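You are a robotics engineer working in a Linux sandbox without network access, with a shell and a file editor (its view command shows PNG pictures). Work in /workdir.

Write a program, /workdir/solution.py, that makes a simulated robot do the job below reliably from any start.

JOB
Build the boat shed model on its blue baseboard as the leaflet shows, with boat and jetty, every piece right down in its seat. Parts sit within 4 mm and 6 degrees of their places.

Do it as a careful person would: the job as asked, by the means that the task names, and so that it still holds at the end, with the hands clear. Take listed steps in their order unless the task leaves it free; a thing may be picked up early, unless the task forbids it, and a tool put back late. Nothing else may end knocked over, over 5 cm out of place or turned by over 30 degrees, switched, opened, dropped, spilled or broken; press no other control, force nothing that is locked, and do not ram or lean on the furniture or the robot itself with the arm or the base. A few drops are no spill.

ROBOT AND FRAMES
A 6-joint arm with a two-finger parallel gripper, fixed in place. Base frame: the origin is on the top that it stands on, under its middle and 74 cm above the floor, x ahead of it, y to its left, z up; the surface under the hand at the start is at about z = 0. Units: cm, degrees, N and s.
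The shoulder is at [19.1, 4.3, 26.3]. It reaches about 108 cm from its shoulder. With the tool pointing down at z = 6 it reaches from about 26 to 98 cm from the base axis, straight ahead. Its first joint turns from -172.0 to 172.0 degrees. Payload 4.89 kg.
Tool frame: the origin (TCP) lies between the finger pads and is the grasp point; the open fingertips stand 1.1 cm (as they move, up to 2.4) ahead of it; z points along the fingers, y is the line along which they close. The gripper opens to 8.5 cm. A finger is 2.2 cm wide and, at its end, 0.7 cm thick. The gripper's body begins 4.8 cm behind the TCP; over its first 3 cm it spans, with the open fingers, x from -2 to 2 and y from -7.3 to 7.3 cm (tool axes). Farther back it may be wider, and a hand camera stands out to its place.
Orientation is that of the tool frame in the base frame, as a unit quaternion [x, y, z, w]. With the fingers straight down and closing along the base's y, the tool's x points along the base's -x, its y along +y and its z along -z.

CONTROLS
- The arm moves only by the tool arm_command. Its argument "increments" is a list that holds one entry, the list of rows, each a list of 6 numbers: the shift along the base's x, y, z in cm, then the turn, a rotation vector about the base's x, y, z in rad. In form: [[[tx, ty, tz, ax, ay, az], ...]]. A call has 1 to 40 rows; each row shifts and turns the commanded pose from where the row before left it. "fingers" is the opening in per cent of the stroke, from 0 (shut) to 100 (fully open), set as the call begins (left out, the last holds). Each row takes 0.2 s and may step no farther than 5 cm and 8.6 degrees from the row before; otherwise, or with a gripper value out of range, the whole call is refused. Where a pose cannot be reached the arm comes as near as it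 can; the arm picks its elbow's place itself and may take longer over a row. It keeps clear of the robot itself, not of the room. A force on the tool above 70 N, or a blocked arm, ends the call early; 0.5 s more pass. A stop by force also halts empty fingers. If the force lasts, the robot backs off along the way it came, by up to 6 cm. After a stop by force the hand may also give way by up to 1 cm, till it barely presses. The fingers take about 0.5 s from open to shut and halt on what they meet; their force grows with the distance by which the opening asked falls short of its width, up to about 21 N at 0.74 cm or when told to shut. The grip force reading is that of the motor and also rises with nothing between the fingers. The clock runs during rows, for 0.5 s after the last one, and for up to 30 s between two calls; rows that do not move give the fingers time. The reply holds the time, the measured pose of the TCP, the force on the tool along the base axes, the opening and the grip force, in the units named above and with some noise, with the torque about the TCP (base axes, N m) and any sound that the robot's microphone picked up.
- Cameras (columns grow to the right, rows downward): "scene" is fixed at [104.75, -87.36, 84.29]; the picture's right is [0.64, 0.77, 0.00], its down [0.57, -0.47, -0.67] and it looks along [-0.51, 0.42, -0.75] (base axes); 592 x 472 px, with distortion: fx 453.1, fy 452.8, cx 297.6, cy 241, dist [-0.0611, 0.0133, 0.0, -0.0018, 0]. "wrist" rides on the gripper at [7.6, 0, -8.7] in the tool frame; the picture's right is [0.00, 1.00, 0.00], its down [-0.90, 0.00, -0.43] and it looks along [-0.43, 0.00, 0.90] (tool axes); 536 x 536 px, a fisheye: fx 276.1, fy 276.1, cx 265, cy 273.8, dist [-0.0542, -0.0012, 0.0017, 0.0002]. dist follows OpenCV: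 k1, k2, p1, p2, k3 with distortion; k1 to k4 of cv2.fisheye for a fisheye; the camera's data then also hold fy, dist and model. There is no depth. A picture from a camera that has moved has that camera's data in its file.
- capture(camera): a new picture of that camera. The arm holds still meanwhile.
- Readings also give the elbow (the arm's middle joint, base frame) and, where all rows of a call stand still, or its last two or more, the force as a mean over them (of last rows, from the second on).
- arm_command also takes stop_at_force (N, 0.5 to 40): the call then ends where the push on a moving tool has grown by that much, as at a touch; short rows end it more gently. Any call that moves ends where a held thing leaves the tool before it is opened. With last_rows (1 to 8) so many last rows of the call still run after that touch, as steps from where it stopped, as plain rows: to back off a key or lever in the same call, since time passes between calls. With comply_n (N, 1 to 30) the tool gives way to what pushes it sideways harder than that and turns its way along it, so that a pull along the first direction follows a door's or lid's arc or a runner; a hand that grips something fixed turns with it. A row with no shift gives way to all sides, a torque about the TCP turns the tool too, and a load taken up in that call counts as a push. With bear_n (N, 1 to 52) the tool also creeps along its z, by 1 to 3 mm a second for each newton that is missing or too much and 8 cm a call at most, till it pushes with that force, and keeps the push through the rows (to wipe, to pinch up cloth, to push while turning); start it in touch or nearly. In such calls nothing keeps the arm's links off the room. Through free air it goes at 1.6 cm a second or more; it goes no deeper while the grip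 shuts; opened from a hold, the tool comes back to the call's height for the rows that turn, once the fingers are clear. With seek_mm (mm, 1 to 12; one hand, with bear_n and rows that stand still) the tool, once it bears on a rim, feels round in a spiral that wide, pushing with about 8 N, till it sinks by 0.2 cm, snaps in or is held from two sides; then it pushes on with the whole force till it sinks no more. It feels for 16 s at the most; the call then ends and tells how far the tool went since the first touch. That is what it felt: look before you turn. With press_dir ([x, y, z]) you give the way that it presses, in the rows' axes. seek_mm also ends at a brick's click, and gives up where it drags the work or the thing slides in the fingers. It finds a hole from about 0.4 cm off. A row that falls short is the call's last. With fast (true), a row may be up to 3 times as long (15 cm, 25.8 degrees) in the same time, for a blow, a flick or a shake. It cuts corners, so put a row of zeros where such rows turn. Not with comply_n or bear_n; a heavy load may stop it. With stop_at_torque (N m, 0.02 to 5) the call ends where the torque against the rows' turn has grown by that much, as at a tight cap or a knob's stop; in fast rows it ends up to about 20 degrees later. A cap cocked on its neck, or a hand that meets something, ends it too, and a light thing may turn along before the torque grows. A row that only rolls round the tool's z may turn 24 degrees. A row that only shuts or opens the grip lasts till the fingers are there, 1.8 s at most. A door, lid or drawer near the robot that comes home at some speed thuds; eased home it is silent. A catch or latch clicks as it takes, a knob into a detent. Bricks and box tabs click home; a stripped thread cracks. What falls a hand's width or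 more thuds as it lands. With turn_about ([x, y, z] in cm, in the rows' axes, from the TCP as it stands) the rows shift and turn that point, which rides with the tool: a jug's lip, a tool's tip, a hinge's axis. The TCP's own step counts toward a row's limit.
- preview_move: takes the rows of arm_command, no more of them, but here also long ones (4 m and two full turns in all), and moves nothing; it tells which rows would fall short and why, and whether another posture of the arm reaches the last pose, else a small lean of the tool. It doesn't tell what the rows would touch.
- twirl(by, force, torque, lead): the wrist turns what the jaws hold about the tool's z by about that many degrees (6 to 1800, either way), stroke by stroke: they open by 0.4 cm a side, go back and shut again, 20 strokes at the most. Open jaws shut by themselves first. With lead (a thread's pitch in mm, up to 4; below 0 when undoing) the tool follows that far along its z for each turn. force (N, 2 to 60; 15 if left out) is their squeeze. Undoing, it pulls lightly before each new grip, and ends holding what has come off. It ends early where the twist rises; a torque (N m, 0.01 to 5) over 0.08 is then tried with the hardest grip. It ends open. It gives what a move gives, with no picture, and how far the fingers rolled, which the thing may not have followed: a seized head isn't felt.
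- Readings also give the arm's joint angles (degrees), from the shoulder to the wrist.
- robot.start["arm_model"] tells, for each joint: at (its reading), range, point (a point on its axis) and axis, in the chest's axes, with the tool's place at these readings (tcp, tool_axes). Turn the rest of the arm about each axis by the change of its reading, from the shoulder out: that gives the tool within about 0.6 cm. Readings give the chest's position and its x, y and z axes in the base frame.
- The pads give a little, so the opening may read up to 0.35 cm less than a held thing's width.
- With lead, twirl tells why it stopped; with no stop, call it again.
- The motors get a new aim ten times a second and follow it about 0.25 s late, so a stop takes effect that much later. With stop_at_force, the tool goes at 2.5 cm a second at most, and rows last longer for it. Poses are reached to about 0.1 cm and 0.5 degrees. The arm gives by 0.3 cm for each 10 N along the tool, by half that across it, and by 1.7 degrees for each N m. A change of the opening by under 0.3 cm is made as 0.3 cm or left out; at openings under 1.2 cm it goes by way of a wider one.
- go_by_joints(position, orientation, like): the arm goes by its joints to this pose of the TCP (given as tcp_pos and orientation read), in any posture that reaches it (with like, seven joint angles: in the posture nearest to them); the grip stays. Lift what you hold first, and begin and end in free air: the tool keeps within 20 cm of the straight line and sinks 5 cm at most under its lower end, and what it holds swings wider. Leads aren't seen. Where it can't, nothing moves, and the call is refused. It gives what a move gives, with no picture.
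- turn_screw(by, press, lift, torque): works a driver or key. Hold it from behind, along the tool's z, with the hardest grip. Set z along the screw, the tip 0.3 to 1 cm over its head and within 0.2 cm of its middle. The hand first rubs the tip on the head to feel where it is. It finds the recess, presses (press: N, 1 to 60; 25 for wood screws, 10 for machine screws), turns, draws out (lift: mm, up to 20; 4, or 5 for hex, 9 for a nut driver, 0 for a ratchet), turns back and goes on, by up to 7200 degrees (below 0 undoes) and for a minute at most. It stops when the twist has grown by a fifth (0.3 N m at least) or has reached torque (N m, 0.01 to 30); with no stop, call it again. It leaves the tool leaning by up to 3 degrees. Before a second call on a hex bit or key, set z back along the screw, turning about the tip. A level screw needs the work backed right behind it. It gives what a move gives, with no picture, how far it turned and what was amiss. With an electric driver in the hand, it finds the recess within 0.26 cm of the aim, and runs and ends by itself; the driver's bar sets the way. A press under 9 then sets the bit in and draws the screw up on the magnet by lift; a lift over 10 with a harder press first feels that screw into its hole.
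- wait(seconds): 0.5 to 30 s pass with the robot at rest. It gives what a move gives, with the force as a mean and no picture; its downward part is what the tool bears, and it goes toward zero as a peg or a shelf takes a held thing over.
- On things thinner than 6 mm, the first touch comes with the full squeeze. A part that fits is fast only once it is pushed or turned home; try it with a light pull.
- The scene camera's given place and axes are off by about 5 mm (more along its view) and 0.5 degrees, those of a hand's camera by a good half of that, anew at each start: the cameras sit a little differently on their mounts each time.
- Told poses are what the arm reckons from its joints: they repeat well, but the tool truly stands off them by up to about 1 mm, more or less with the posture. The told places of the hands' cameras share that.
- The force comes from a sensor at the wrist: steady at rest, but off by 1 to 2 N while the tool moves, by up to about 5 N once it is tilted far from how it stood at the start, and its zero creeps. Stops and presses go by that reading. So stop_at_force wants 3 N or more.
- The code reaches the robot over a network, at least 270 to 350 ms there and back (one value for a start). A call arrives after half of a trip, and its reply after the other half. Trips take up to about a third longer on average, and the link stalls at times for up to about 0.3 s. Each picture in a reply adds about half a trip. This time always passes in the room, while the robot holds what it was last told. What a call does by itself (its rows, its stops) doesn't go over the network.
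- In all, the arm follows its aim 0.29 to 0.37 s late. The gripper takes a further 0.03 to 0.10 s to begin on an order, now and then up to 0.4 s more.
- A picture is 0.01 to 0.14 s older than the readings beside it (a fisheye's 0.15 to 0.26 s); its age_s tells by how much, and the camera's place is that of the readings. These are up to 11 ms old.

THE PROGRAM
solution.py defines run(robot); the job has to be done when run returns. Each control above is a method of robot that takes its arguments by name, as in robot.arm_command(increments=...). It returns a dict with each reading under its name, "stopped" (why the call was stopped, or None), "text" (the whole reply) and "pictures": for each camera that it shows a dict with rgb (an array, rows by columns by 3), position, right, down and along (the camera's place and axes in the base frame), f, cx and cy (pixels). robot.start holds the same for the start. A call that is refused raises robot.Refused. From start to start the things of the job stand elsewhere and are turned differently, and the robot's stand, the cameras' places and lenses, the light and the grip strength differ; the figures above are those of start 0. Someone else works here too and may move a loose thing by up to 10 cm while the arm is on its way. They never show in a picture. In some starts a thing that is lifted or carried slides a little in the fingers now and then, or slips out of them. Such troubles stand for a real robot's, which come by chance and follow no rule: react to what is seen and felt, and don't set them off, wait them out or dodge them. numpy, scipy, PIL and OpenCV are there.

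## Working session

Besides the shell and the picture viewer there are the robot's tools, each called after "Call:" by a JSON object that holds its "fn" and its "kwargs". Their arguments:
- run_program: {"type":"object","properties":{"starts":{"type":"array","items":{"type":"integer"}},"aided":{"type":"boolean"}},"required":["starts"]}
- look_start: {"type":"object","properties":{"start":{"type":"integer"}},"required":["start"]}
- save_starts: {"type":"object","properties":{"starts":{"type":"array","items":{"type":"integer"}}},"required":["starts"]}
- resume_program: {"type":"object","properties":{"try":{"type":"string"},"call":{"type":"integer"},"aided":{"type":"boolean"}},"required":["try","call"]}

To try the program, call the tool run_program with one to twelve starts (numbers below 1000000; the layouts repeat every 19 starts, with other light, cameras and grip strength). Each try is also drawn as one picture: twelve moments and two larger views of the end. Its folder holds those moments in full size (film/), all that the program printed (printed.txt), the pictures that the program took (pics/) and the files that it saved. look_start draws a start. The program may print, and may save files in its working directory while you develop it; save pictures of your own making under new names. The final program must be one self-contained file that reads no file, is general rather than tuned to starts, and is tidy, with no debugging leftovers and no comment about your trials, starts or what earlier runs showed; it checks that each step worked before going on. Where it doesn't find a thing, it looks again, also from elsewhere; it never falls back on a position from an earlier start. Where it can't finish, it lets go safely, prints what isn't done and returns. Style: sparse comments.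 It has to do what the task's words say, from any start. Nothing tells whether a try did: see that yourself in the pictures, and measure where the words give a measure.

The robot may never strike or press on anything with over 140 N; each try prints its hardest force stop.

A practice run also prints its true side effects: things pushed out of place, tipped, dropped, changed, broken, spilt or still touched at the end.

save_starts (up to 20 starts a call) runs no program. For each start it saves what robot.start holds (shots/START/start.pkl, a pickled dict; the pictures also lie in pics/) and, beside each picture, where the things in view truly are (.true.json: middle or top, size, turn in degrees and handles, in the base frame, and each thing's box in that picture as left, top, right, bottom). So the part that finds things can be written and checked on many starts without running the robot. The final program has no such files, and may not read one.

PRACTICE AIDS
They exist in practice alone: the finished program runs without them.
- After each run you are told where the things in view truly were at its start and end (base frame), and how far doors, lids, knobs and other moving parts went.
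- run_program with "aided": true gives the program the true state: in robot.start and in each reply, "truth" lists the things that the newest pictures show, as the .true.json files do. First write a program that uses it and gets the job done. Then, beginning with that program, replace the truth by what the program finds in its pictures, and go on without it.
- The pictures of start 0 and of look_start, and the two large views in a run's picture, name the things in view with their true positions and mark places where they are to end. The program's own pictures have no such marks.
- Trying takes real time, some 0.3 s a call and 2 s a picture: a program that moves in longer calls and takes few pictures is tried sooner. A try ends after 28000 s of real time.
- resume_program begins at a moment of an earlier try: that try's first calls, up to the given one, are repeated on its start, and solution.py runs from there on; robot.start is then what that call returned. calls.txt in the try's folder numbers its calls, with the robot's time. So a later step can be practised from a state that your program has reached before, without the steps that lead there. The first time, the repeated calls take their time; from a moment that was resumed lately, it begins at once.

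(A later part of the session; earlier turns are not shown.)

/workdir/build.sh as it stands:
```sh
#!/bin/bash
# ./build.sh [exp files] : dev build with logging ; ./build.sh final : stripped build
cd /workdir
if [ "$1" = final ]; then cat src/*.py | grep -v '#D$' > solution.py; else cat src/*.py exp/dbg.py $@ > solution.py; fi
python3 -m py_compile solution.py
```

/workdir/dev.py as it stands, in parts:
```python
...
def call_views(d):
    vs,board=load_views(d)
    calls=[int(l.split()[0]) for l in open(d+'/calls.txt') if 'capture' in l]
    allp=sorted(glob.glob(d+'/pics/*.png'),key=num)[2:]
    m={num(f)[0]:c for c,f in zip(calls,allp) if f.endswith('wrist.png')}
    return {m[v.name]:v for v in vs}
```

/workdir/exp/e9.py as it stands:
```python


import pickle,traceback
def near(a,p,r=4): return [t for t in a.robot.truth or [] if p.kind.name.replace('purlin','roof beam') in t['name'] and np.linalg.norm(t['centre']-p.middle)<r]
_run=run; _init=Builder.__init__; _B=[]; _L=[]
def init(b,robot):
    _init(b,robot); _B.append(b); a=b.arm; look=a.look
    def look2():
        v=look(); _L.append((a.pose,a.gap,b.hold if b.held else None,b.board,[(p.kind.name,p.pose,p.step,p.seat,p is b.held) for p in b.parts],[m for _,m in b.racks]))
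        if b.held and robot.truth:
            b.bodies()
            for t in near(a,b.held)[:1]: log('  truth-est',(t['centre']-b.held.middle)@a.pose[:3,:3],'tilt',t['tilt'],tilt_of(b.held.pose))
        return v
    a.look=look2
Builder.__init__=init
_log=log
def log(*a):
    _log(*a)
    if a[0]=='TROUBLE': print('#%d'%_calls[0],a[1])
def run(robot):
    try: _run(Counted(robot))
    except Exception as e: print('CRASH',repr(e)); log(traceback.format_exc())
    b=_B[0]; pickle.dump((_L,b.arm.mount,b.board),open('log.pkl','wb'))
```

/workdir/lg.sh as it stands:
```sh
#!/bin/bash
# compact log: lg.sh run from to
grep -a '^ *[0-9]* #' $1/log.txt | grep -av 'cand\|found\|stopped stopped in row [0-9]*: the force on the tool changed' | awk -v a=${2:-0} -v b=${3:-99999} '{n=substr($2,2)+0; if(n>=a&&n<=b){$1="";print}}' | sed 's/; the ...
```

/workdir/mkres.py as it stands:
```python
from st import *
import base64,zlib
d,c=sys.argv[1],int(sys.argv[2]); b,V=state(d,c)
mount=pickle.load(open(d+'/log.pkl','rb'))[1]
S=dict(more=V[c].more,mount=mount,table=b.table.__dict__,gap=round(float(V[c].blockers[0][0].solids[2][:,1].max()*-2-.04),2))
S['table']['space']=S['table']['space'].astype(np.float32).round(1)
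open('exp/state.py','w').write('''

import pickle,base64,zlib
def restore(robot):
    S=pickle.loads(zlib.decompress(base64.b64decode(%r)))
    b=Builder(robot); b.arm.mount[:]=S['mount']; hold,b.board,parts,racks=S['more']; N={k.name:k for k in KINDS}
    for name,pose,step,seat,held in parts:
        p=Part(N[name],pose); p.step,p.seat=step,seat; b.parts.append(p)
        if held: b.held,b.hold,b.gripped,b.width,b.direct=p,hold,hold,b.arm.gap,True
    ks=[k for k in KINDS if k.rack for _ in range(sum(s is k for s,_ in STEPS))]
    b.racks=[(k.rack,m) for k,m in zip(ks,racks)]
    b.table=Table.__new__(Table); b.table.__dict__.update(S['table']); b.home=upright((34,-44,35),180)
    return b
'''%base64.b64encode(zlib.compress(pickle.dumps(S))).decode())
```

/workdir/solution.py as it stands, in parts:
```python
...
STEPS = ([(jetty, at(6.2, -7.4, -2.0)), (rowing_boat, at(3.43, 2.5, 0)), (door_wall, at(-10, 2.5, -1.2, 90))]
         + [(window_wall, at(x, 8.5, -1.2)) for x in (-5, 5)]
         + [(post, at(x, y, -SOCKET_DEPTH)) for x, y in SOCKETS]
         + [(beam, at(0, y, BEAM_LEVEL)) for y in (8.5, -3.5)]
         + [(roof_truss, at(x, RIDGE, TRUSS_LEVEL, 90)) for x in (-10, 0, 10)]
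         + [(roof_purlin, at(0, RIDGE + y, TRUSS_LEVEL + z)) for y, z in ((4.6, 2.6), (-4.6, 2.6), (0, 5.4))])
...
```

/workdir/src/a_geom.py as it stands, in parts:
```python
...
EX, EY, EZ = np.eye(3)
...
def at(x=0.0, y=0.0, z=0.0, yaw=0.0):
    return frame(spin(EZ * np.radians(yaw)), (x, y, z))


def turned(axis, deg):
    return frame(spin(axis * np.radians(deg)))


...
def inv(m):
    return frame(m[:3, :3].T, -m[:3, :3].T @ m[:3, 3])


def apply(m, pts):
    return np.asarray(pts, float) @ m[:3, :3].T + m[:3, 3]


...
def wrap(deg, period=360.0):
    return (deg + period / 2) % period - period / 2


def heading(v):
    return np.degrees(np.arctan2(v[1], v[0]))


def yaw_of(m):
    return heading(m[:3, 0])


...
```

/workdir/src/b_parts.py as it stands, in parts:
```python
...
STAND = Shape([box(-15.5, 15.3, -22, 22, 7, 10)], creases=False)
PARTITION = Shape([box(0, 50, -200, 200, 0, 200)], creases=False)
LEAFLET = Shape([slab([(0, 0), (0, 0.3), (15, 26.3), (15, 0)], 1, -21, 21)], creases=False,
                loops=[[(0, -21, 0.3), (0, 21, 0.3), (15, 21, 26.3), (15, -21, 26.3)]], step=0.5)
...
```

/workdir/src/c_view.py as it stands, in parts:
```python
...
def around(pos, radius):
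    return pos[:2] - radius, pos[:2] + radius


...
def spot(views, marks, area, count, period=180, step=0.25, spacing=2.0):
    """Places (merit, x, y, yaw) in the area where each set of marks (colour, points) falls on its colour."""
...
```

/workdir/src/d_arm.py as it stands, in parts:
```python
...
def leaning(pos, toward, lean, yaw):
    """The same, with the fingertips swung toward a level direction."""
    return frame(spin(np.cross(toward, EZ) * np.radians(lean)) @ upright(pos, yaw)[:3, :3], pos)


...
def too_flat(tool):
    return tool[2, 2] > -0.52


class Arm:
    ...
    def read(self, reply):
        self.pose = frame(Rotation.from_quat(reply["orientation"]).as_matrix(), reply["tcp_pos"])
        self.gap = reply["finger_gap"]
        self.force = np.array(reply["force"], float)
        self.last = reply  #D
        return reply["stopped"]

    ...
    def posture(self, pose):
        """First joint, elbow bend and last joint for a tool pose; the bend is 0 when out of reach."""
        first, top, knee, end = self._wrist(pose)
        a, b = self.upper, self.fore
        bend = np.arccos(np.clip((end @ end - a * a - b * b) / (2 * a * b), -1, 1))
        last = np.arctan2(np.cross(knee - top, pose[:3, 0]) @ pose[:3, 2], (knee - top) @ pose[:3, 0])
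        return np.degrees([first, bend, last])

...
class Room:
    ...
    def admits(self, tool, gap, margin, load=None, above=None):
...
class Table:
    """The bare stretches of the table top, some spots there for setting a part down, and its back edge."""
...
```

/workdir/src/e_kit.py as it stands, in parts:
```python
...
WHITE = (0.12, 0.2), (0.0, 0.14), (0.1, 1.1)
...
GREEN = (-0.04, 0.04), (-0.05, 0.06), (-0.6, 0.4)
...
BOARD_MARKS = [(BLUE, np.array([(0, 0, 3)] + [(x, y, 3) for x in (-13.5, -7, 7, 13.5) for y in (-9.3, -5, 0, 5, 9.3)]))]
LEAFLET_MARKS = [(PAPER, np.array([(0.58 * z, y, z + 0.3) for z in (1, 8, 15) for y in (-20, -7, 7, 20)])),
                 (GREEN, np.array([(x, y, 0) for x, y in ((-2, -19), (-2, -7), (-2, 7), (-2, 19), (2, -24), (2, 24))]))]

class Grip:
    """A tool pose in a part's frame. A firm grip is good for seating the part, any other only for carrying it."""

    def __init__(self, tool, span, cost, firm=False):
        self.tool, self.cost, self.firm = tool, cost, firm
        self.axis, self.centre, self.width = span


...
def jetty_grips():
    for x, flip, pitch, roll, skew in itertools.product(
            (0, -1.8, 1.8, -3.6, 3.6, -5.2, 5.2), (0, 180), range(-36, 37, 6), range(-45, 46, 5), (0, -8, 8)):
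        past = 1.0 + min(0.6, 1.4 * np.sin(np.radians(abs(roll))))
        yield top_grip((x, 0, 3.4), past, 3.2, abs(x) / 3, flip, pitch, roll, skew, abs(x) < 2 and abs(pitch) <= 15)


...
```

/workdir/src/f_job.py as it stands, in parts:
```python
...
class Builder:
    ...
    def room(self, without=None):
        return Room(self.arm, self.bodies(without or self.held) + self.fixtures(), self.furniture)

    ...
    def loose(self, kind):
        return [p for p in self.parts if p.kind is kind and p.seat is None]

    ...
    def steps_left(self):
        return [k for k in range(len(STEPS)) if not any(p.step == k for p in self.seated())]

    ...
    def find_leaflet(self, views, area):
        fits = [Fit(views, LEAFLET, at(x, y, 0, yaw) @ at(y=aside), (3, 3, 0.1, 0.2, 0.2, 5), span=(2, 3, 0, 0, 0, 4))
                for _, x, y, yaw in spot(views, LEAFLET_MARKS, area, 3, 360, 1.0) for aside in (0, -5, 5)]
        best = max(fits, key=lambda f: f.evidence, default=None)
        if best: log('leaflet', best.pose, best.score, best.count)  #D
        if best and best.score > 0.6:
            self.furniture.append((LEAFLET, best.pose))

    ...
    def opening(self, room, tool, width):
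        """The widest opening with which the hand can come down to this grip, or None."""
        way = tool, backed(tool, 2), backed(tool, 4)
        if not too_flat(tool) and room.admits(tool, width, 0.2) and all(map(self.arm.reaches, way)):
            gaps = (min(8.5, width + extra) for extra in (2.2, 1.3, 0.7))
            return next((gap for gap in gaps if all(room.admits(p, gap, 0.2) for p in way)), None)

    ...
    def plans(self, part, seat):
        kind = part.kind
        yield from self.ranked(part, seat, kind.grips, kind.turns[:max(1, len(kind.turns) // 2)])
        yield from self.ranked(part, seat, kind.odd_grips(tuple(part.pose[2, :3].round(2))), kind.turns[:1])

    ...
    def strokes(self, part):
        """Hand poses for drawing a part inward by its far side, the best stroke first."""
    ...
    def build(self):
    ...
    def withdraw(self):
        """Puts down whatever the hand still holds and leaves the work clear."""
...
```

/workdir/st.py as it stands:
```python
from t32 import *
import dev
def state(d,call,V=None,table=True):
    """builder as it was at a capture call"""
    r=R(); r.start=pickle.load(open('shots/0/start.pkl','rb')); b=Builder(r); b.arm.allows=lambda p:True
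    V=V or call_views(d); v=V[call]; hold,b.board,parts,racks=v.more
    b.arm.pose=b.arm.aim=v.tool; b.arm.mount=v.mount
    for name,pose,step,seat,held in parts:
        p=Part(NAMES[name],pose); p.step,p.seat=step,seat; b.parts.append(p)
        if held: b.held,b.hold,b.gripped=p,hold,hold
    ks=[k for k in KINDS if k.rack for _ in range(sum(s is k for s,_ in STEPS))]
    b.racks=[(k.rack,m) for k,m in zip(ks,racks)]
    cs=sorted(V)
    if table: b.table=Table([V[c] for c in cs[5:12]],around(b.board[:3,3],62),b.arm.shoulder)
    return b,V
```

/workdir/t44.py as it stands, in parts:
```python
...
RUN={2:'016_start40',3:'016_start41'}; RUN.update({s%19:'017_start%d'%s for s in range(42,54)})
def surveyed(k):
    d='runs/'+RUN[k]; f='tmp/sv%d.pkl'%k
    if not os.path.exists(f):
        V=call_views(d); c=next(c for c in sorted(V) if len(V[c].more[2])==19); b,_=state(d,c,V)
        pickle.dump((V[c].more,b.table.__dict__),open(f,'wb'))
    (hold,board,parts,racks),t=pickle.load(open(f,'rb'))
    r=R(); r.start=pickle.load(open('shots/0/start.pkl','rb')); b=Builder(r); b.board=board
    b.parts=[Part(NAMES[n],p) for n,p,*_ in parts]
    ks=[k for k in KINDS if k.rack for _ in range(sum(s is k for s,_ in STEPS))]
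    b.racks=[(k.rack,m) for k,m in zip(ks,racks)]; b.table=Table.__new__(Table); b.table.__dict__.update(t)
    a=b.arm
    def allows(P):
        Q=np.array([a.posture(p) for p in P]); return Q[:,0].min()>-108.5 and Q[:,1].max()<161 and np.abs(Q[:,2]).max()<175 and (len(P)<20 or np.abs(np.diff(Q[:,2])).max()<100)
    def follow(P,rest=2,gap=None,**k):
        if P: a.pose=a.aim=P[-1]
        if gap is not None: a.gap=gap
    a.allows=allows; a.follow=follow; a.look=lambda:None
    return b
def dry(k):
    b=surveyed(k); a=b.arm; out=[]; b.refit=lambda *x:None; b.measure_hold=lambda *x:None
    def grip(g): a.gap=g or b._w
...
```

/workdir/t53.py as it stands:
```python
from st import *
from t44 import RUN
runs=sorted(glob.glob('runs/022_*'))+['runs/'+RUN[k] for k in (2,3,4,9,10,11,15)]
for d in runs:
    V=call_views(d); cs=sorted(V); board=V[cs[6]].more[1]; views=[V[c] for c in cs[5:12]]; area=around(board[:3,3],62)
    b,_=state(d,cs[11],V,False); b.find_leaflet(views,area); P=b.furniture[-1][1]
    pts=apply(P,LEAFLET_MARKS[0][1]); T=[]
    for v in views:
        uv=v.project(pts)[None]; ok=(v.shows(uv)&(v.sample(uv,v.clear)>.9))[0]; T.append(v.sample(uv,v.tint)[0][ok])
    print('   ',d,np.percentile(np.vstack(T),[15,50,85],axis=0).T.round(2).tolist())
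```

```bash
cd /workdir && sed -i '/^PAPER = /d; s/LEAFLET_MARKS = \[(PAPER/LEAFLET_MARKS = [(WHITE/' src/e_kit.py && python3 - <<'E'
s=open('st.py').read()
s=s.replace("    if table: b.table=Table([V[c] for c in cs[5:12]],around(b.board[:3,3],62),b.arm.shoulder)\n","""    if table:
        vs=[V[c] for c in cs[5:12]]; area=around(V[cs[6]].more[1][:3,3],62)
        b.table=Table(vs,area,b.arm.shoulder); b.furniture.append((PARTITION,b.table.back)); b.find_leaflet(vs,area)
""")
open('st.py','w').write(s)
s=open('t44.py').read()
s=s.replace("pickle.dump((V[c].more,b.table.__dict__)","pickle.dump((V[c].more,b.table.__dict__,[m for _,m in b.furniture])").replace("(hold,board,parts,racks),t=","(hold,board,parts,racks),t,fu=").replace("    a=b.arm\n    def allows","    a=b.arm; b.furniture=list(zip((STAND,PARTITION,LEAFLET),fu))\n    def allows")
s=s.replace("def surveyed","RUN.update({s%19:'022_start%d'%s for s in (57,58,73,74,75)})\ndef surveyed")
open('t44.py','w').write(s)
s=open('mkres.py').read()
s=s.replace("S=dict(more","S=dict(fu=[m for _,m in b.furniture],more").replace("    return b\n","    b.furniture=list(zip((STAND,PARTITION,LEAFLET),S['fu']))\n    return b\n")
open('mkres.py','w').write(s)
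E
rm tmp/sv*.pkl; sed -n 40,80p t44.py; OMP_NUM_THREADS=1 python3 t53.py | grep leaflet | cut -c1-100 & (OMP_NUM_THREADS=1 python3 t35.py 2>&1 | grep -v cand | cut -c1-140); wait
```

```text
            try:
                b.pick(part,plan)
                if plan.direct:
                    s,short=min(b.targets(b.room(),kind,b.hold,b.width,seat),key=lambda t:t[1])
                    b.travel(b.over(s,max(b.built_height()-3-seat[2,3],kind.entry)+1.8)); b.held=None; part.step,part.seat=step,s
                    if kind is roof_purlin: b.look_around(b.board[:3,3],b.built_height()+9)
                    break
                out.append('%s:stage%s'%(kind.name,str(plan.grip.desc).replace('array','').replace('np.float64','').replace(' ','')))
                P=b.places(seat); b.travel(*[shifted(p@inv(b.hold),EZ*3) for p in P[:8]]); b.held=None; part.pose=P[0]
            except Failed as e: out.append('%s:FAIL %s'%(kind.name,e)); return out
        else: out.append('LOOP'); return out
    return out
if __name__=='__main__':
    dev.log=lambda *a:None
    for k in map(int,sys.argv[1:]):
        t=time.time(); print(k,dry(k),'%.0fs'%(time.time()-t),flush=True)
leaflet pos [ -1.621 -45.974   0.028] yaw -141.65 tilt [ 0.01 -0.01] 0.98 230
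leaflet pos [  7.912 -53.69    0.016] yaw -142.32 tilt [ 0.03 -0.06] 0.97 226
leaflet pos [  6.347 -49.673   0.03 ] yaw -154.14 tilt [0.01 0.02] 0.94 216
leaflet pos [ -0.964 -43.664   0.01 ] yaw -133.94 tilt [0.   0.01] 0.95 233
leaflet pos [ -0.404 -47.438   0.002] yaw -143.65 tilt [ 0.01 -0.02] 0.92 217
leaflet pos [  8.241 -73.556  -0.001] yaw 170.72 tilt [-0.    0.01] 0.25 235
leaflet pos [ -1.727 -40.692   0.028] yaw -137.40 tilt [ 0.01 -0.01] 1.00 231
leaflet pos [  2.11  -54.659   0.009] yaw -149.33 tilt [-0.    0.01] 0.93 166
leaflet pos [  3.717 -45.828   0.028] yaw -152.92 tilt [0.01 0.02] 0.96 237
leaflet pos [  2.838 -45.458   0.047] yaw -146.74 tilt [ 0.03 -0.01] 0.99 259
leaflet pos [  3.258 -49.136   0.028] yaw -145.48 tilt [0.01 0.01] 0.98 211
leaflet pos [  3.497 -49.97    0.001] yaw -139.10 tilt [0. 0.] 0.92 215
leaflet pos [  3.584 -51.557   0.019] yaw -158.43 tilt [0.   0.02] 0.97 205
leaflet pos [  1.313 -45.798   0.   ] yaw -152.25 tilt [ 0.   -0.01] 0.93 237
leaflet pos [  5.298 -50.39    0.018] yaw -145.73 tilt [0.   0.01] 0.96 215
leaflet pos [ -1.229 -47.229   0.019] yaw -140.82 tilt [ 0.01 -0.01] 0.97 223
leaflet pos [  0.713 -49.592   0.028] yaw -152.76 tilt [-0.    0.03] 1.00 209
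leaflet pos [  4.259 -55.302   0.023] yaw -149.94 tilt [ 0.01 -0.03] 0.96 231
leaflet pos [  7.054 -50.046   0.025] yaw -150.89 tilt [0.01 0.01] 1.00 229
015_start22 seated 8 truth (47.5, -67.9, 7.6)
   fit [ 47.454 -67.898   7.685] tilt 0 0.87 810 36.76191342921722
   fit [ 47.454 -67.898   7.685] tilt 0 0.87 810 36.93117256588282
   fit [ 47.454 -67.898   7.685] tilt 0 0.87 810 36.96543061504345
   fit [ 47.454 -67.898   7.685] tilt 0 0.87 810 36.93093442488115
   fit [ 47.454 -67.898   7.684] tilt 0 0.87 810 36.96508847967581
   fit [ 47.454 -67.898   7.685] tilt 0 0.87 810 36.93271145051729
   fit [ 47.454 -67.904   5.833] tilt 180 0.90 673 32.379152821783805
   fit [ 47.843 -68.623   2.562] tilt 92 0.14 636 -35.48795911378016
   fit [ 47.454 -67.904   5.833] tilt 180 0.90 673 32.38052844022833
   fit [ 47.784 -68.336   2.923] tilt 89 0.08 807 -43.32072292889174
   fit [ 47.454 -67.904   5.833] tilt 180 0.90 673 32.384981008699306
   fit [ 47.77  -68.338   2.966] tilt 87 0.09 825 -44.240855111588495
found post pos [ 47.455 -67.915   2.01 ] yaw -63.74 tilt [-0.01  0.17] 0.87
  times 0.7 2.1 [(array([ 47.454, -67.898,   7.685]), np.float64(0.17383328817340313))]
015_start28 seated 7 truth (41.6, -66.2, 3.5)
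   fit [ 41.683 -66.243   3.446] tilt 79 0.84 830 29.75248172341962
   fit [ 41.684 -66.249   3.437] tilt 79 0.83 827 28.830706434953107
   fit [ 41.683 -66.243   3.447] tilt 79 0.85 830 30.45656856957327
   fit [ 41.684 -66.249   3.438] tilt 79 0.83 827 28.693860115215717
   fit [ 41.684 -66.247   3.44 ] tilt 79 0.83 827 28.694429934989344
   fit [ 41.684 -66.254   3.423] tilt 79 0.86 841 31.09859753039462
   fit [ 41.684 -66.247   3.441] tilt 79 0.83 827 28.54870834696524
   fit [ 41.684 -66.249   3.439] tilt 79 0.83 827 28.694130779207097
   fit [ 41.684 -66.247   3.44 ] tilt 79 0.83 827 28.470193396990453
   fit [ 41.684 -66.249   3.438] tilt 79 0.83 827 28.694239201125523
   fit [ 41.683 -66.242   3.447] tilt 79 0.84 833 29.717588308700105
   fit [ 41.684 -66.248   3.437] tilt 79 0.83 827 28.833365507085983
found post pos [ 47.2   -65.429   2.375] yaw 154.58 tilt [-55.69  -8.34] 0.86
  times 1.0 3.4 [(array([ 41.684, -66.254,   3.423]), np.float64(79.35696846418367))]
015_start35 seated 9 truth (54.3, -69.9, 7.6)
   fit [ 54.344 -69.882   7.582] tilt 0 0.86 797 34.91977019797175
   fit [ 54.344 -69.882   7.582] tilt 0 0.85 796 34.630078906390835
   fit [ 54.344 -69.882   7.582] tilt 0 0.86 797 34.97828971345022
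   fit [ 54.344 -69.882   7.581] tilt 0 0.86 797 34.75218135750772
   fit [ 54.347 -69.892   5.734] tilt 180 0.84 666 26.389383720292614
   fit [ 54.73  -69.804   2.444] tilt 89 0.22 603 -25.990276888371113
   fit [ 54.347 -69.892   5.735] tilt 180 0.84 667 26.578448305037643
   fit [ 54.836 -69.833   2.067] tilt 93 0.18 630 -29.339208422897023
   fit [ 54.345 -69.882   7.582] tilt 0 0.86 797 34.92491820852791
   fit [ 54.344 -69.883   7.581] tilt 0 0.85 797 34.680264089717234
   fit [ 54.336 -69.896   6.242] tilt 179 0.70 615 13.07372040207642
found post pos [ 54.351 -69.906   1.907] yaw -37.90 tilt [-0.07  0.23] 0.86
  times 0.5 1.9 [(array([ 54.344, -69.882,   7.582]), np.float64(0.24347234744339236))]
014_start13 seated 8 truth (49.8, -72.6, 6.2)
   fit [ 49.92  -72.562   6.011] tilt 13 0.88 594 28.560369458181217
   fit [ 49.928 -72.648   6.789] tilt 9 0.55 557 0.01673662034664949
   fit [ 49.921 -72.562   6.011] tilt 13 0.87 594 28.492485324886704
   fit [ 49.861 -72.618   6.861] tilt 9 0.56 561 0.8585497939646981
   fit [ 49.92  -72.562   6.011] tilt 13 0.88 594 28.559224470346113
   fit [ 49.969 -72.673   6.818] tilt 8 0.55 558 -0.21171963422333398
   fit [ 49.794 -72.57    2.959] tilt 90 0.06 756 -40.386542470246475
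found post pos [ 49.176 -71.575   0.472] yaw -43.93 tilt [ 7.51 -9.96] 0.88
  times 1.0 1.8 [(array([ 49.92 , -72.562,   6.011]), np.float64(12.57478496270569))]
014_start8 seated 8 truth (43.8, -54.9, 6.8)
   fit [ 43.664 -54.889   6.757] tilt 0 0.88 607 25.792225169822252
   fit [ 43.703 -55.433  15.785] tilt 9 0.46 598 -6.727447371541203
   fit [ 43.663 -54.889   6.757] tilt 0 0.88 607 26.00375781527723
   fit [ 43.704 -55.437  15.791] tilt 9 0.46 594 -6.551620580748546
   fit [ 43.663 -54.889   6.755] tilt 0 0.88 607 25.941961606413095
   fit [ 43.698 -55.419  15.771] tilt 9 0.46 601 -6.171867934013792
   fit [ 41.878 -53.341   6.066] tilt 152 0.51 334 -2.227449107292212
   fit [ 44.023 -55.674   7.549] tilt 171 0.52 605 -2.0277913694715
   fit [ 43.922 -55.752  11.02 ] tilt 85 0.23 772 -32.380009840789334
   fit [ 41.578 -53.537   6.421] tilt 30 0.43 297 -5.777171299618307
   fit [ 41.648 -53.644   9.41 ] tilt 6 0.31 582 -17.872143104721196
found post pos [ 43.661 -54.865   1.082] yaw 131.01 tilt [ 0.03 -0.24] 0.88
  times 0.9 2.6 [(array([ 43.663, -54.889,   6.757]), np.float64(0.2397981401958415))]
```

```bash
cd /workdir && python3 - <<'E'
import re
s=open('src/e_kit.py').read()
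a=s.index('LEAFLET_MARKS'); b=s.index('\n\n\nclass Grip')
s=s[:a]+'''LEAFLET_MARKS = [(WHITE, np.array([(0.5, y, 1.2) for y in (0, -19, -12, -6, 6, 12, 19)])),
                 (GREEN, np.array([(-2, y, 0) for y in range(-24, 25, 6)] + [(2, -24, 0), (2, 24, 0)]))]'''+s[b:]
open('src/e_kit.py','w').write(s)
E
cat > t53.py <<'E'
from st import *
from t44 import RUN
import dev; dev.log=lambda *a:0
runs=sorted(glob.glob('runs/022_*')+glob.glob('runs/017_*'))[int(sys.argv[1])::2]
for d in runs:
    V=call_views(d); cs=sorted(V); board=V[cs[6]].more[1]; views=[V[c] for c in cs[5:12]]; area=around(board[:3,3],62)
    b,_=state(d,cs[11],V,False); b.find_leaflet(views,area); P=b.furniture[-1][1]
    print(d,len(b.furniture),[(round(m,2),*(inv(P)@at(x,y,0,yaw))[:2,3].round().tolist(),round(wrap(yaw-yaw_of(P)))) for m,x,y,yaw in spot(views,LEAFLET_MARKS,area,3,360,1.0)],flush=True)
E
export OMP_NUM_THREADS=1; python3 t53.py 0 & python3 t53.py 1; wait
```

```text
runs/017_start42 2 [(0.95, -1.0, -1.0, 0), (0.74, 1.0, 5.0, -4), (0.54, 5.0, 13.0, -22)]
runs/017_start44 2 [(0.93, 0.0, 2.0, -1), (0.52, 3.0, 10.0, -12), (0.47, 8.0, 18.0, -26)]
runs/017_start43 2 [(0.96, 1.0, 1.0, -2), (0.65, -1.0, 5.0, 1), (0.6, 3.0, 12.0, -13)]
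runs/017_start46 2 [(0.96, -0.0, 0.0, -1), (0.71, 2.0, 2.0, 2), (0.52, 3.0, 15.0, -15)]
runs/017_start45 2 [(0.92, 1.0, -1.0, -2), (0.74, -1.0, 0.0, 1), (0.59, 3.0, 7.0, -20)]
runs/017_start47 2 [(0.94, -0.0, -0.0, -1), (0.74, 1.0, -2.0, -1), (0.51, 4.0, 16.0, -16)]
runs/017_start48 2 [(0.93, -0.0, 0.0, 0), (0.74, 1.0, -1.0, 3), (0.6, 2.0, 16.0, -7)]
runs/017_start49 2 [(0.88, 0.0, 1.0, -3), (0.55, 2.0, 9.0, -10), (0.5, 1.0, 21.0, -3)]
runs/017_start50 2 [(0.93, -0.0, -0.0, -1), (0.7, 1.0, -2.0, -1), (0.57, 3.0, 7.0, -12)]
runs/017_start52 2 [(0.96, -0.0, 1.0, 0), (0.74, 1.0, 0.0, 0), (0.59, 3.0, 13.0, -15)]
runs/022_start57 2 [(0.93, 0.0, -0.0, -4), (0.62, -0.0, 15.0, -1), (0.57, 2.0, -2.0, -1)]
runs/017_start51 2 [(0.93, -1.0, 0.0, 1), (0.75, 1.0, 3.0, -3), (0.49, 2.0, -9.0, 1)]
runs/022_start62 2 [(0.96, 1.0, 1.0, -2), (0.64, -1.0, 5.0, 1), (0.6, 3.0, 12.0, -13)]
runs/017_start53 2 [(0.96, -0.0, 2.0, -2), (0.65, 2.0, -1.0, 1), (0.49, 5.0, 14.0, -16)]
runs/022_start64 2 [(0.94, 0.0, -0.0, -2), (0.58, 4.0, 11.0, -13), (0.55, 2.0, -5.0, 5)]
runs/022_start58 2 [(0.94, 1.0, 1.0, -4), (0.53, -0.0, 15.0, 0), (0.51, 4.0, 14.0, -14)]
runs/022_start69 2 [(0.94, -0.0, -1.0, -1), (0.63, 2.0, 2.0, -8), (0.55, 2.0, 15.0, -8)]
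runs/022_start63 2 [(0.94, 0.0, 0.0, -1), (0.53, 3.0, 10.0, -12), (0.5, 1.0, 21.0, -5)]
runs/022_start71 2 [(0.96, -0.0, 1.0, 0), (0.76, 1.0, 0.0, 0), (0.61, 3.0, 13.0, -14)]
runs/022_start74 2 [(0.96, -0.0, 0.0, 0), (0.76, 1.0, 3.0, -4), (0.55, 3.0, 7.0, -18)]
runs/022_start65 2 [(0.96, -0.0, 2.0, -1), (0.73, 1.0, 1.0, -1), (0.6, 3.0, 13.0, -15)]
runs/022_start70 2 [(0.93, -0.0, -1.0, 0), (0.72, 2.0, 0.0, 0), (0.5, 1.0, 21.0, -7)]
runs/022_start73 2 [(0.92, -0.0, -1.0, 1), (0.67, 1.0, 5.0, -3), (0.57, 3.0, 7.0, -17)]
runs/022_start75 2 [(0.94, 0.0, 1.0, 0), (0.73, 2.0, -0.0, 0), (0.56, 6.0, 13.0, -17)]
```

```bash
cd /workdir && python3 - <<'E'
def sub(f,a,b,n=1):
    s=open(f).read(); assert s.count(a)==1,(f,a,s.count(a)); open(f,'w').write(s.replace(a,b))
sub('src/f_job.py','at(x, y, 0, yaw) @ at(y=aside), (3, 3, 0.1, 0.2, 0.2, 5), span=(2, 3, 0, 0, 0, 4))','at(x, y, 0, yaw), (3, 3, 0.1, 0.2, 0.2, 5), span=(2, 3, 0, 0, 0, 5))')
sub('src/f_job.py',' for aside in (0, -5, 5)]',']')
E
cat > t54.py <<'E'
from t44 import *
dev.log=lambda *a:None
b=surveyed(17); a=b.arm
j=b.loose(jetty)[0]; b.parts.remove(b.loose(rowing_boat)[0])
def test(pose):
    j.pose=pose; t=time.time(); p=next(b.plans(j,STEPS[0][1]),None)
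    if p: return 'grip %.1f %s %.0fs'%(p.cost,p.grip.desc,time.time()-t)
    S=b.strokes(j)
    if not S: return 'NONE %.0fs'%(time.time()-t)
    return 'rake n%d len %.1f'%(len(S),len(S[0])/2)
print(a.shoulder)
print('74',test(at(74.2,-85.3,0,-167)))
print('64',test(at(83.7,-66.5,3.8,112)@turned(EX,180)))
for r in (104,107,110,113):
    for rel in (0,25,50,70,90):
        x,y,_=apply(at(yaw=-50),(r,0,0))+a.shoulder
        print(r,rel,test(at(x,y,0,-50+rel)),flush=True)
E
export OMP_NUM_THREADS=1; python3 t54.py > tmp/54.txt 2>&1 & timeout 560 python3 t44.py 0 1 2 3 4 5 6 7 8 9 10 11 12 13 14 15 16 18; cat tmp/54.txt
```

```text
0 ['boat:stage((-3.4,0,1.7),0,0,-12,0)'] 10s
1 ['jetty:stage((3.6,0,3.4),0,36,-5,0)'] 11s
2 ['jetty:stage((0,0,3.4),0,0,-15,0)', 'boat:stage((0.3,0,1.7),0,-15,0,-8)'] 13s
3 ['jetty:stage((-1.8,0,3.4),180,-36,0,0)', 'boat:stage((-0.9,0,1.7),0,25,6,0)'] 13s
4 ['jetty:stage((0,0,3.4),0,24,0,0)', 'boat:stage((-0.9,0,1.7),180,-10,-12,0)'] 12s
5 ['jetty:stage((0,0,3.4),0,6,-10,0)', 'boat:rake(8)', 'boat:rake(39)', 'boat:stage((-0.9,0,1.7),180,0,12,0)'] 32s
6 ['jetty:stage((0,0,3.4),0,0,-10,0)'] 9s
7 ['jetty:stage((1.8,0,3.4),0,36,0,0)', 'boat:rake(5)', 'boat:stage((-3.4,0,1.7),180,-30,12,0)'] 17s
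8 ['purlin:stage(([0.,1.,0.]),([-2.5,0.,0.95]),0,0,-0.5,(0.88),0)'] 10s
9 ['jetty:stage((0,0,3.4),180,-12,-15,0)', 'boat:stage((-2.2,0,1.7),0,-30,0,0)'] 12s
10 ['boat:stage((-0.9,0,1.7),0,35,12,0)'] 10s
11 ['jetty:stage((5.2,0,3.4),0,30,-10,0)', 'boat:stage((-0.9,0,1.7),180,-30,-6,0)'] 14s
12 ['jetty:stage((5.2,0,3.4),0,24,-25,0)', 'boat:stage((-0.9,0,1.7),180,0,12,0)'] 19s
13 ['boat:rake(25)', 'boat:rake(43)', 'boat:stage((-0.9,0,1.7),0,25,-6,0)'] 28s
14 ['jetty:stage((0,0,3.4),180,36,0,0)', 'boat:stage((-0.9,0,1.7),0,30,0,0)'] 10s
15 ['jetty:stage((0,0,3.4),0,30,0,0)', 'boat:stage((-0.9,0,1.7),0,25,0,0)', 'beam:stage(([0.,1.,0.]),([-2.5,0.,0.6]),0,0,0.9,(1.98),0)'] 14s
16 ['jetty:stage((0,0,3.4),0,0,-10,0)', 'boat:rake(2)', 'boat:rake(76)', 'boat:stage((-0.9,0,1.7),180,0,12,0)'] 29s
18 ['jetty:stage((0,0,3.4),180,18,0,0)', 'boat:stage((-0.9,0,1.7),0,20,6,0)'] 10s
[ 5.99  0.   26.28]
74 NONE 15s
64 grip 42.0 (array([0., 1., 0.]), array([3. , 0. , 3.4]), -30, 180, 0.9, np.float64(0.23), 2) 1s
104 0 grip 5.4 ((0, 0, 3.4), 180, -36, 0, 0) 1s
104 25 grip 5.6 ((0, 0, 3.4), 0, -36, 0, 0) 1s
104 50 grip 8.9 ((-5.2, 0, 3.4), 180, -36, -5, 0) 3s
104 70 grip 13.8 ((-3.6, 0, 3.4), 180, -18, -25, 0) 7s
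104 90 grip 14.8 ((0, 0, 3.4), 0, 0, -35, 0) 8s
107 0 grip 6.2 ((-3.6, 0, 3.4), 180, -30, 0, 0) 1s
107 25 grip 6.8 ((-3.6, 0, 3.4), 0, -36, 0, 0) 2s
107 50 grip 13.5 ((-5.2, 0, 3.4), 180, -30, -20, 0) 7s
107 70 NONE 15s
107 90 NONE 14s
110 0 grip 7.1 ((-5.2, 0, 3.4), 180, -36, 0, 0) 2s
110 25 NONE 15s
110 50 NONE 13s
110 70 NONE 13s
110 90 NONE 12s
113 0 NONE 13s
113 25 NONE 13s
113 50 NONE 14s
113 70 NONE 13s
113 90 NONE 13s
```

```bash
cd /workdir && cat > t55.py <<'E'
from t44 import *
dev.log=lambda *a:None
b=surveyed(17); a=b.arm; out=apply(at(yaw=-50),EX)
print(a.length,a.upper,a.fore,a.wrist,a.sideways)
for aside in (-90,-60,-45,-30,-15,0,15,30,45,60,90):
    row=[]
    for lean in (0,10,20,30,40,50,58,70):
        tw=apply(at(yaw=aside),out)
        for r in np.arange(125,80,-.2):
            p=leaning(a.shoulder*(1,1,0)+out*r+EZ*3,tw,lean,heading(tw)); p=p@at(z=-1.1)
            if a.posture(p)[1]>9: break
        row.append(r)
    print(aside,np.round(row,1))
E
OMP_NUM_THREADS=1 python3 t55.py
```

```text
24.202461999999997 42.50282067942389 39.19223129580446 9.996219999999994 13.405031999999999
-90 [92.2 92.2 92.  91.4 90.8 90.  89.2 87.8]
-60 [92.2 94.4 96.2 97.4 98.2 98.4 97.8 95.2]
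-45 [ 92.2  95.2  97.8  99.8 101.2 101.6 101.   98.8]
-30 [ 92.2  96.   99.2 101.8 103.4 104.2 104.  102.4]
-15 [ 92.2  96.4 100.  103.  105.  106.2 106.2 105. ]
0 [ 92.2  96.6 100.4 103.4 105.6 107.  107.2 106. ]
15 [ 92.2  96.4 100.2 103.2 105.4 106.6 106.6 105.4]
30 [ 92.2  96.   99.4 102.  104.  105.2 105.2 103.4]
45 [ 92.2  95.4  98.  100.4 102.  102.8 102.8 101. ]
60 [92.2 94.4 96.2 97.8 99.  99.6 99.8 99. ]
90 [92.2 92.2 91.8 91.4 90.6 89.4 88.2 85.4]
```

```bash
cd /workdir && python3 - <<'E'
def sub(f,a,b,n=1):
    s=open(f).read(); assert s.count(a)==1,(f,a,s.count(a)); open(f,'w').write(s.replace(a,b))
sub('src/f_job.py','if not too_flat(tool) and room.admits(tool, width, 0.2) and all(map(self.arm.reaches, way)):','if not too_flat(tool) and all(map(self.arm.reaches, way)) and room.admits(tool, width, 0.2):')
sub('src/e_kit.py','''(0, -1.8, 1.8, -3.6, 3.6, -5.2, 5.2), (0, 180), range(-36, 37, 6), range(-45, 46, 5), (0, -8, 8)):''','''(0, -1.8, 1.8, -3.6, 3.6, -5.2, 5.2, -6.2, 6.2), (0, 180), range(-48, 49, 6), range(-45, 46, 5), (0, -8, 8)):''')
E
export OMP_NUM_THREADS=1; python3 t54.py; python3 mkres.py runs/022_start64 42; cat > exp/e11.py <<'E'


def _run(robot):
    b=restore(robot); b.calibrate=lambda:None; sv=b.survey; b.survey=lambda fallen: sv(fallen) if fallen else None
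    LOSE(b)
    steps=b.steps_left
    b.steps_left=lambda: [k for k in steps() if k<UPTO]
    try: b.build()
    except (Failed,NotFound) as e: print('STOP',e)
    b.steps_left=steps; b.withdraw(); print(b.steps_left())
E
cat > exp/p.py <<'E'
UPTO=2
def LOSE(b):
    p=b.loose(jetty)[0]; b.parts.remove(p); b.missing.append(p)
E
./build.sh exp/state.py exp/e9.py exp/e11.py exp/p.py; sed -n 44,52p runs/022_start64/calls.txt | cut -c1-150
```

```text
[ 5.99  0.   26.28]
74 NONE 4s
64 grip 42.0 (array([0., 1., 0.]), array([3. , 0. , 3.4]), -30, 180, 0.9, np.float64(0.23), 2) 1s
104 0 grip 5.4 ((0, 0, 3.4), 180, -36, 0, 0) 0s
104 25 grip 5.6 ((0, 0, 3.4), 0, -36, 0, 0) 0s
104 50 grip 7.5 ((-6.2, 0, 3.4), 180, -36, 0, 0) 0s
104 70 grip 13.8 ((-3.6, 0, 3.4), 180, -18, -25, 0) 1s
104 90 grip 14.8 ((0, 0, 3.4), 0, 0, -35, 0) 1s
107 0 grip 6.2 ((-3.6, 0, 3.4), 180, -30, 0, 0) 0s
107 25 grip 6.8 ((-3.6, 0, 3.4), 0, -36, 0, 0) 0s
107 50 grip 12.5 ((-6.2, 0, 3.4), 180, -36, -15, 0) 1s
107 70 NONE 3s
107 90 NONE 3s
110 0 grip 7.1 ((-5.2, 0, 3.4), 180, -36, 0, 0) 0s
110 25 grip 9.3 ((-6.2, 0, 3.4), 0, -36, -5, 0) 0s
110 50 NONE 3s
110 70 NONE 3s
110 90 NONE 3s
113 0 NONE 3s
113 25 NONE 3s
113 50 NONE 3s
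113 70 NONE 3s
113 90 NONE 3s
leaflet pos [ -0.405 -47.439   0.002] yaw -143.65 tilt [ 0.01 -0.02] 0.92 217
44 106.9 s arm_command
45 108.7 s arm_command
46 111.3 s arm_command
47 112.1 s preview_move
48 114.0 s arm_command
49 114.4 s preview_move
50 121.3 s arm_command
51 121.6 s capture
52 122.1 s preview_move
```

Call:
{"fn": "resume_program", "kwargs": {"try": "022_start64", "call": 48, "aided": true}}

```text
start 64: the program ran to its end; ended at 466 s after 142 calls; force stops 0; side effects: none; picture: runs/023_start64/film.png
truly, at the start (base frame, cm): boat shed baseboard middle [34.1, -50.4, 1.9], turned 140.0 degrees; model post middle [52.6, -75.0, 6.2], turned 135.0 degrees; model post middle [49.2, -71.7, 6.2], turned 135.0 degrees; model post middle [45.9, -68.4, 6.2], turned 135.0 degrees; model post middle [56.0, -71.6, 6.2], turned 135.0 degrees; model post middle [52.6, -68.3, 6.2], turned 135.0 degrees; model post middle [49.3, -65.0, 6.2], turned 135.0 degrees; model window wall middle [65.8, -55.1, 4.7], turned 135.0 degrees; model window wall middle [62.2, -58.7, 4.7], turned 135.0 degrees; model door wall middle [58.7, -62.2, 4.7], turned 135.0 degrees; model rowing boat middle [61.0, -88.6, 1.2], turned -120.0 degrees; model jetty middle [79.3, -74.4, 1.9], turned 111.0 degrees; model wall beam middle [65.5, -45.6, 0.6], turned -36.0 degrees; model wall beam middle [44.1, -36.5, 0.6], turned -36.0 degrees; model roof truss middle [19.5, -35.0, 3.8], turned 135.0 degrees; model roof truss middle [15.6, -31.1, 3.8], turned 135.0 degrees
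truly, at the end (base frame, cm): boat shed baseboard middle [34.1, -50.4, 1.9], turned 140.0 degrees; model post middle [52.6, -75.0, 6.2], turned 135.0 degrees; model post middle [49.2, -71.7, 6.2], turned 135.0 degrees; model post middle [45.9, -68.4, 6.2], turned 135.0 degrees; model post middle [56.0, -71.6, 6.2], turned 135.0 degrees; model post middle [52.6, -68.3, 6.2], turned 135.0 degrees; model post middle [49.3, -65.0, 6.2], turned 135.0 degrees; model window wall middle [65.8, -55.1, 4.7], turned 135.0 degrees; model window wall middle [62.2, -58.7, 4.7], turned 135.0 degrees; model door wall middle [58.7, -62.2, 4.7], turned 135.0 degrees; model rowing boat middle [29.9, -50.1, 4.2], turned 140.0 degrees; model jetty middle [34.1, -40.7, 2.9], turned -39.0 degrees; model wall beam middle [65.5, -45.6, 0.6], turned -36.0 degrees; model wall beam middle [44.1, -36.5, 0.6], turned -36.0 degrees; model roof truss middle [19.5, -35.0, 3.8], turned 135.0 degrees; model roof truss middle [15.6, -31.1, 3.8], turned 135.0 degrees
#91 the boat was drawn nearer
[2, 3, 4, 5, 6, 7, 8, 9, 10, 11, 12, 13, 14, 15, 16, 17, 18]
```

```bash
cd /workdir && ./lg.sh runs/023_start64 0 95 170 | grep -v 'board \|  left\|hold '; grep -a 'found' runs/023_start64/log.txt | head
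```

```text
 #13 plan jetty (array([0., 1., 0.]), array([3. , 0. , 3.4]), -30, 180, 0.15, np.float64(0.23), 2) 5.40 False
 #16 refit jetty [-0.17 0.02 -0.04 | yaw 0.2 tilt 0.0 -0.4] 0.86 403 [0.9 0.84 0.92 0.73 0.95 0.85]
 #19 gripped 3.20 [-0.1 -0.3 0.6] [0.02 0.05 -0.02 | yaw -0.2 tilt -0.1 0.2]
 #21 truth-est [ 0.14 -0.08 0.1 ] tilt 180 179.84
 #21 measured [ 0.11 0.03 0.12 0.19 -1.14 0.5 ] 0.73 351
 #21 measured [ 0.1 0.03 0.12 0.18 -1.15 0.5 ] 0.73 351
 #21 places [(np.float64(33.7), 2), (np.float64(33.3), 2), (np.float64(33.5), 2), (np.float64(34.0), 2), (np.float64(33.9), 2), (np.float64(33.8), 2), (np.float64(33.6), 
 #24 truth-est [ 0.06 -0.04 0.06] tilt 179 179.71
 #24 measured [-0.05 0.05 0.06 -0.52 -0.06 0.17] 0.71 355
 #26 staged [0.01 -0.00 -0.05 | yaw -0.1 tilt -0.1 0.1] [18.22 -70.87 3.81 | yaw 90.0 tilt 0.2 -0.0] stopped in row 17: the force on the tool changed by as much as was as
 #29 plan jetty (array([0., 1., 0.]), array([0. , 0. , 3.4]), -45, 180, 0.15, np.float64(0.28), 1) 5.40 False
 #32 refit jetty [-0.27 -0.03 -0.03 | yaw -0.3 tilt -0.6 -0.3] 0.72 381 [0.88 0.6 0.92 0.64 0.95 0.62]
 #35 gripped 3.20 [-0.8 -0.5 0.3] [0.03 0.02 -0.05 | yaw 0.2 tilt 0.1 0.2]
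 #37 truth-est [ 0.39 -0.09 -0.31] tilt 180 179.41
 #37 measured [ 0. 0.08 -0.11 0.93 0.13 0.13] 0.63 307
 #37 measured [ 0. 0.08 -0.11 0.94 0.13 0.13] 0.63 307
 #37 places [(np.float64(8.7), 1), (np.float64(20.6), 1), (np.float64(19.0), 1), (np.float64(7.6), 1), (np.float64(6.6), 1), (np.float64(6.1), 1), (np.float64(6.9), 1), (
 #40 truth-est [ 0.49 -0.11 -0.05] tilt 91 90.01
 #40 measured [ 0.22 -0. -0.01 -0.04 -1.16 0.42] 0.72 311
 #42 staged [-0.31 -0.02 -0.03 | yaw -0.2 tilt -0.2 0.2] [21.20 -66.56 6.45 | yaw -149.9 tilt -28.6 49.6] stopped in row 23: the force on the tool changed by as much as w
 #45 plan jetty ((0, 0, 3.4), 180, 42, 0, 0) 5.40 False
 #48 refit jetty [0.10 -0.02 0.23 | yaw 0.0 tilt 0.1 0.5] 0.90 160 [0.96 0.84 1. 0.72 0.97 0.83]
 #51 gripped 3.20 [-0.7 -1. 1.2] [0.01 0.02 0.02 | yaw -0.2 tilt -0.1 0.2]
 #53 truth-est [ 0.01 -0.01 0.2 ] tilt 90 89.92
 #53 measured [-0.04 0.02 -0.02 -0.15 -0.02 -0.19] 1.00 81
 #53 measured [-0.03 0.02 -0.02 -0.16 -0.07 -0.15] 1.00 80
 #53 places [(np.float64(6.7), 0), (np.float64(7.0), 0), (np.float64(6.9), 0), (np.float64(6.3), 0), (np.float64(6.5), 0), (np.float64(1.2), 0), (np.float64(5.2), 0), (np
 #56 truth-est [-0.03 -0.03 0.22] tilt 1 0.13
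 #56 measured [ 0.04 0. -0.05 -0.05 -0.49 -0. ] 1.00 82
 #58 staged [0.04 -0.04 0.25 | yaw -0.1 tilt -0.2 -0.0] [28.72 -73.37 -0.10 | yaw 0.0 tilt 0.0 0.0] stopped in row 15: the force on the tool changed by as much as was ask
 #61 plan jetty ((0, 0, 3.4), 180, 0, 0, 0) 5.40 True
 #64 refit jetty [0.12 -0.05 0.10 | yaw -0.0 tilt -0.1 -0.0] 0.79 176 [0.47 1. 0.97 1. 0.57 0.97]
 #67 gripped 3.20 [ 0.1 -1.5 0.3] [0.00 0.02 0.01 | yaw -0.2 tilt -0.0 0.1]
 #68 insert 0 0.00
 #71 truth-est [ 0.24 -0.06 0.12] tilt 0 0.40
 #74 truth-est [ 0.08 -0.04 0.14] tilt 0 0.33
 #77 left [ 0.05 0.03 2.25 0.05 -0. 2.24] [ 0.3 -1.2 -0.5]
 #79 left [ 0.01 -0. 0. 0.01 -0.04 0. ] [-0.1 -1.5 1.4]
 #79 left [ 0.01 -0. 0. 0.01 -0.04 0. ] [-0.1 -1.5 1.4]
 #80 truth-est [ 0.1 -0.07 0.17] tilt 0 0.11
 #80 left [-0.03 0.02 0.01 -0.03 -0.04 -0.01] [-0.1 -1.5 1.4]
 #83 sits jetty [0.01 0.01 -0.01 | yaw 0.3 tilt -0.3 0.0] 0.87 176 0.04
 #86 refit boat [0.04 -0.05 0.07 | yaw 0.0 tilt 0.0 -0.0] 0.99 261 [0.99 0.99 1. 0.99 0.98 0.99]
 #86 stroke -5 -30 0 3.00 7 29.56 22.76 [ -64. 9. -161.] -28.59
 #86 stroke -5 30 0 3.50 11 30.54 19.89 [-63. 9. 146.] -30.39
 #86 stroke -5 -45 0 2.75 11 29.56 16.13 [ -61. 9. -146.] -30.59
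 #86 stroke -5 -45 180 2.75 8 29.56 19.89 [-61. 9. 34.] -29.09
 #86 stroke -5 45 0 3.75 9 32.50 21.80 [-66. 10. 131.] -29.00
 #86 rake [61.36 -84.52 2.40 | yaw -100.0 tilt 1.1 -28.2] [56.39 -84.15 2.23 | yaw -102.2 tilt 2.7 -15.7] 10
 #91 TROUBLE the boat was drawn nearer
  98 #12 found jetty [83.75 -66.51 3.97 | yaw 112.2 tilt 0.2 0.1] 0.83
 366 #104 found boat [58.50 -89.15 0.06 | yaw -90.4 tilt -0.3 0.2] 0.89
```

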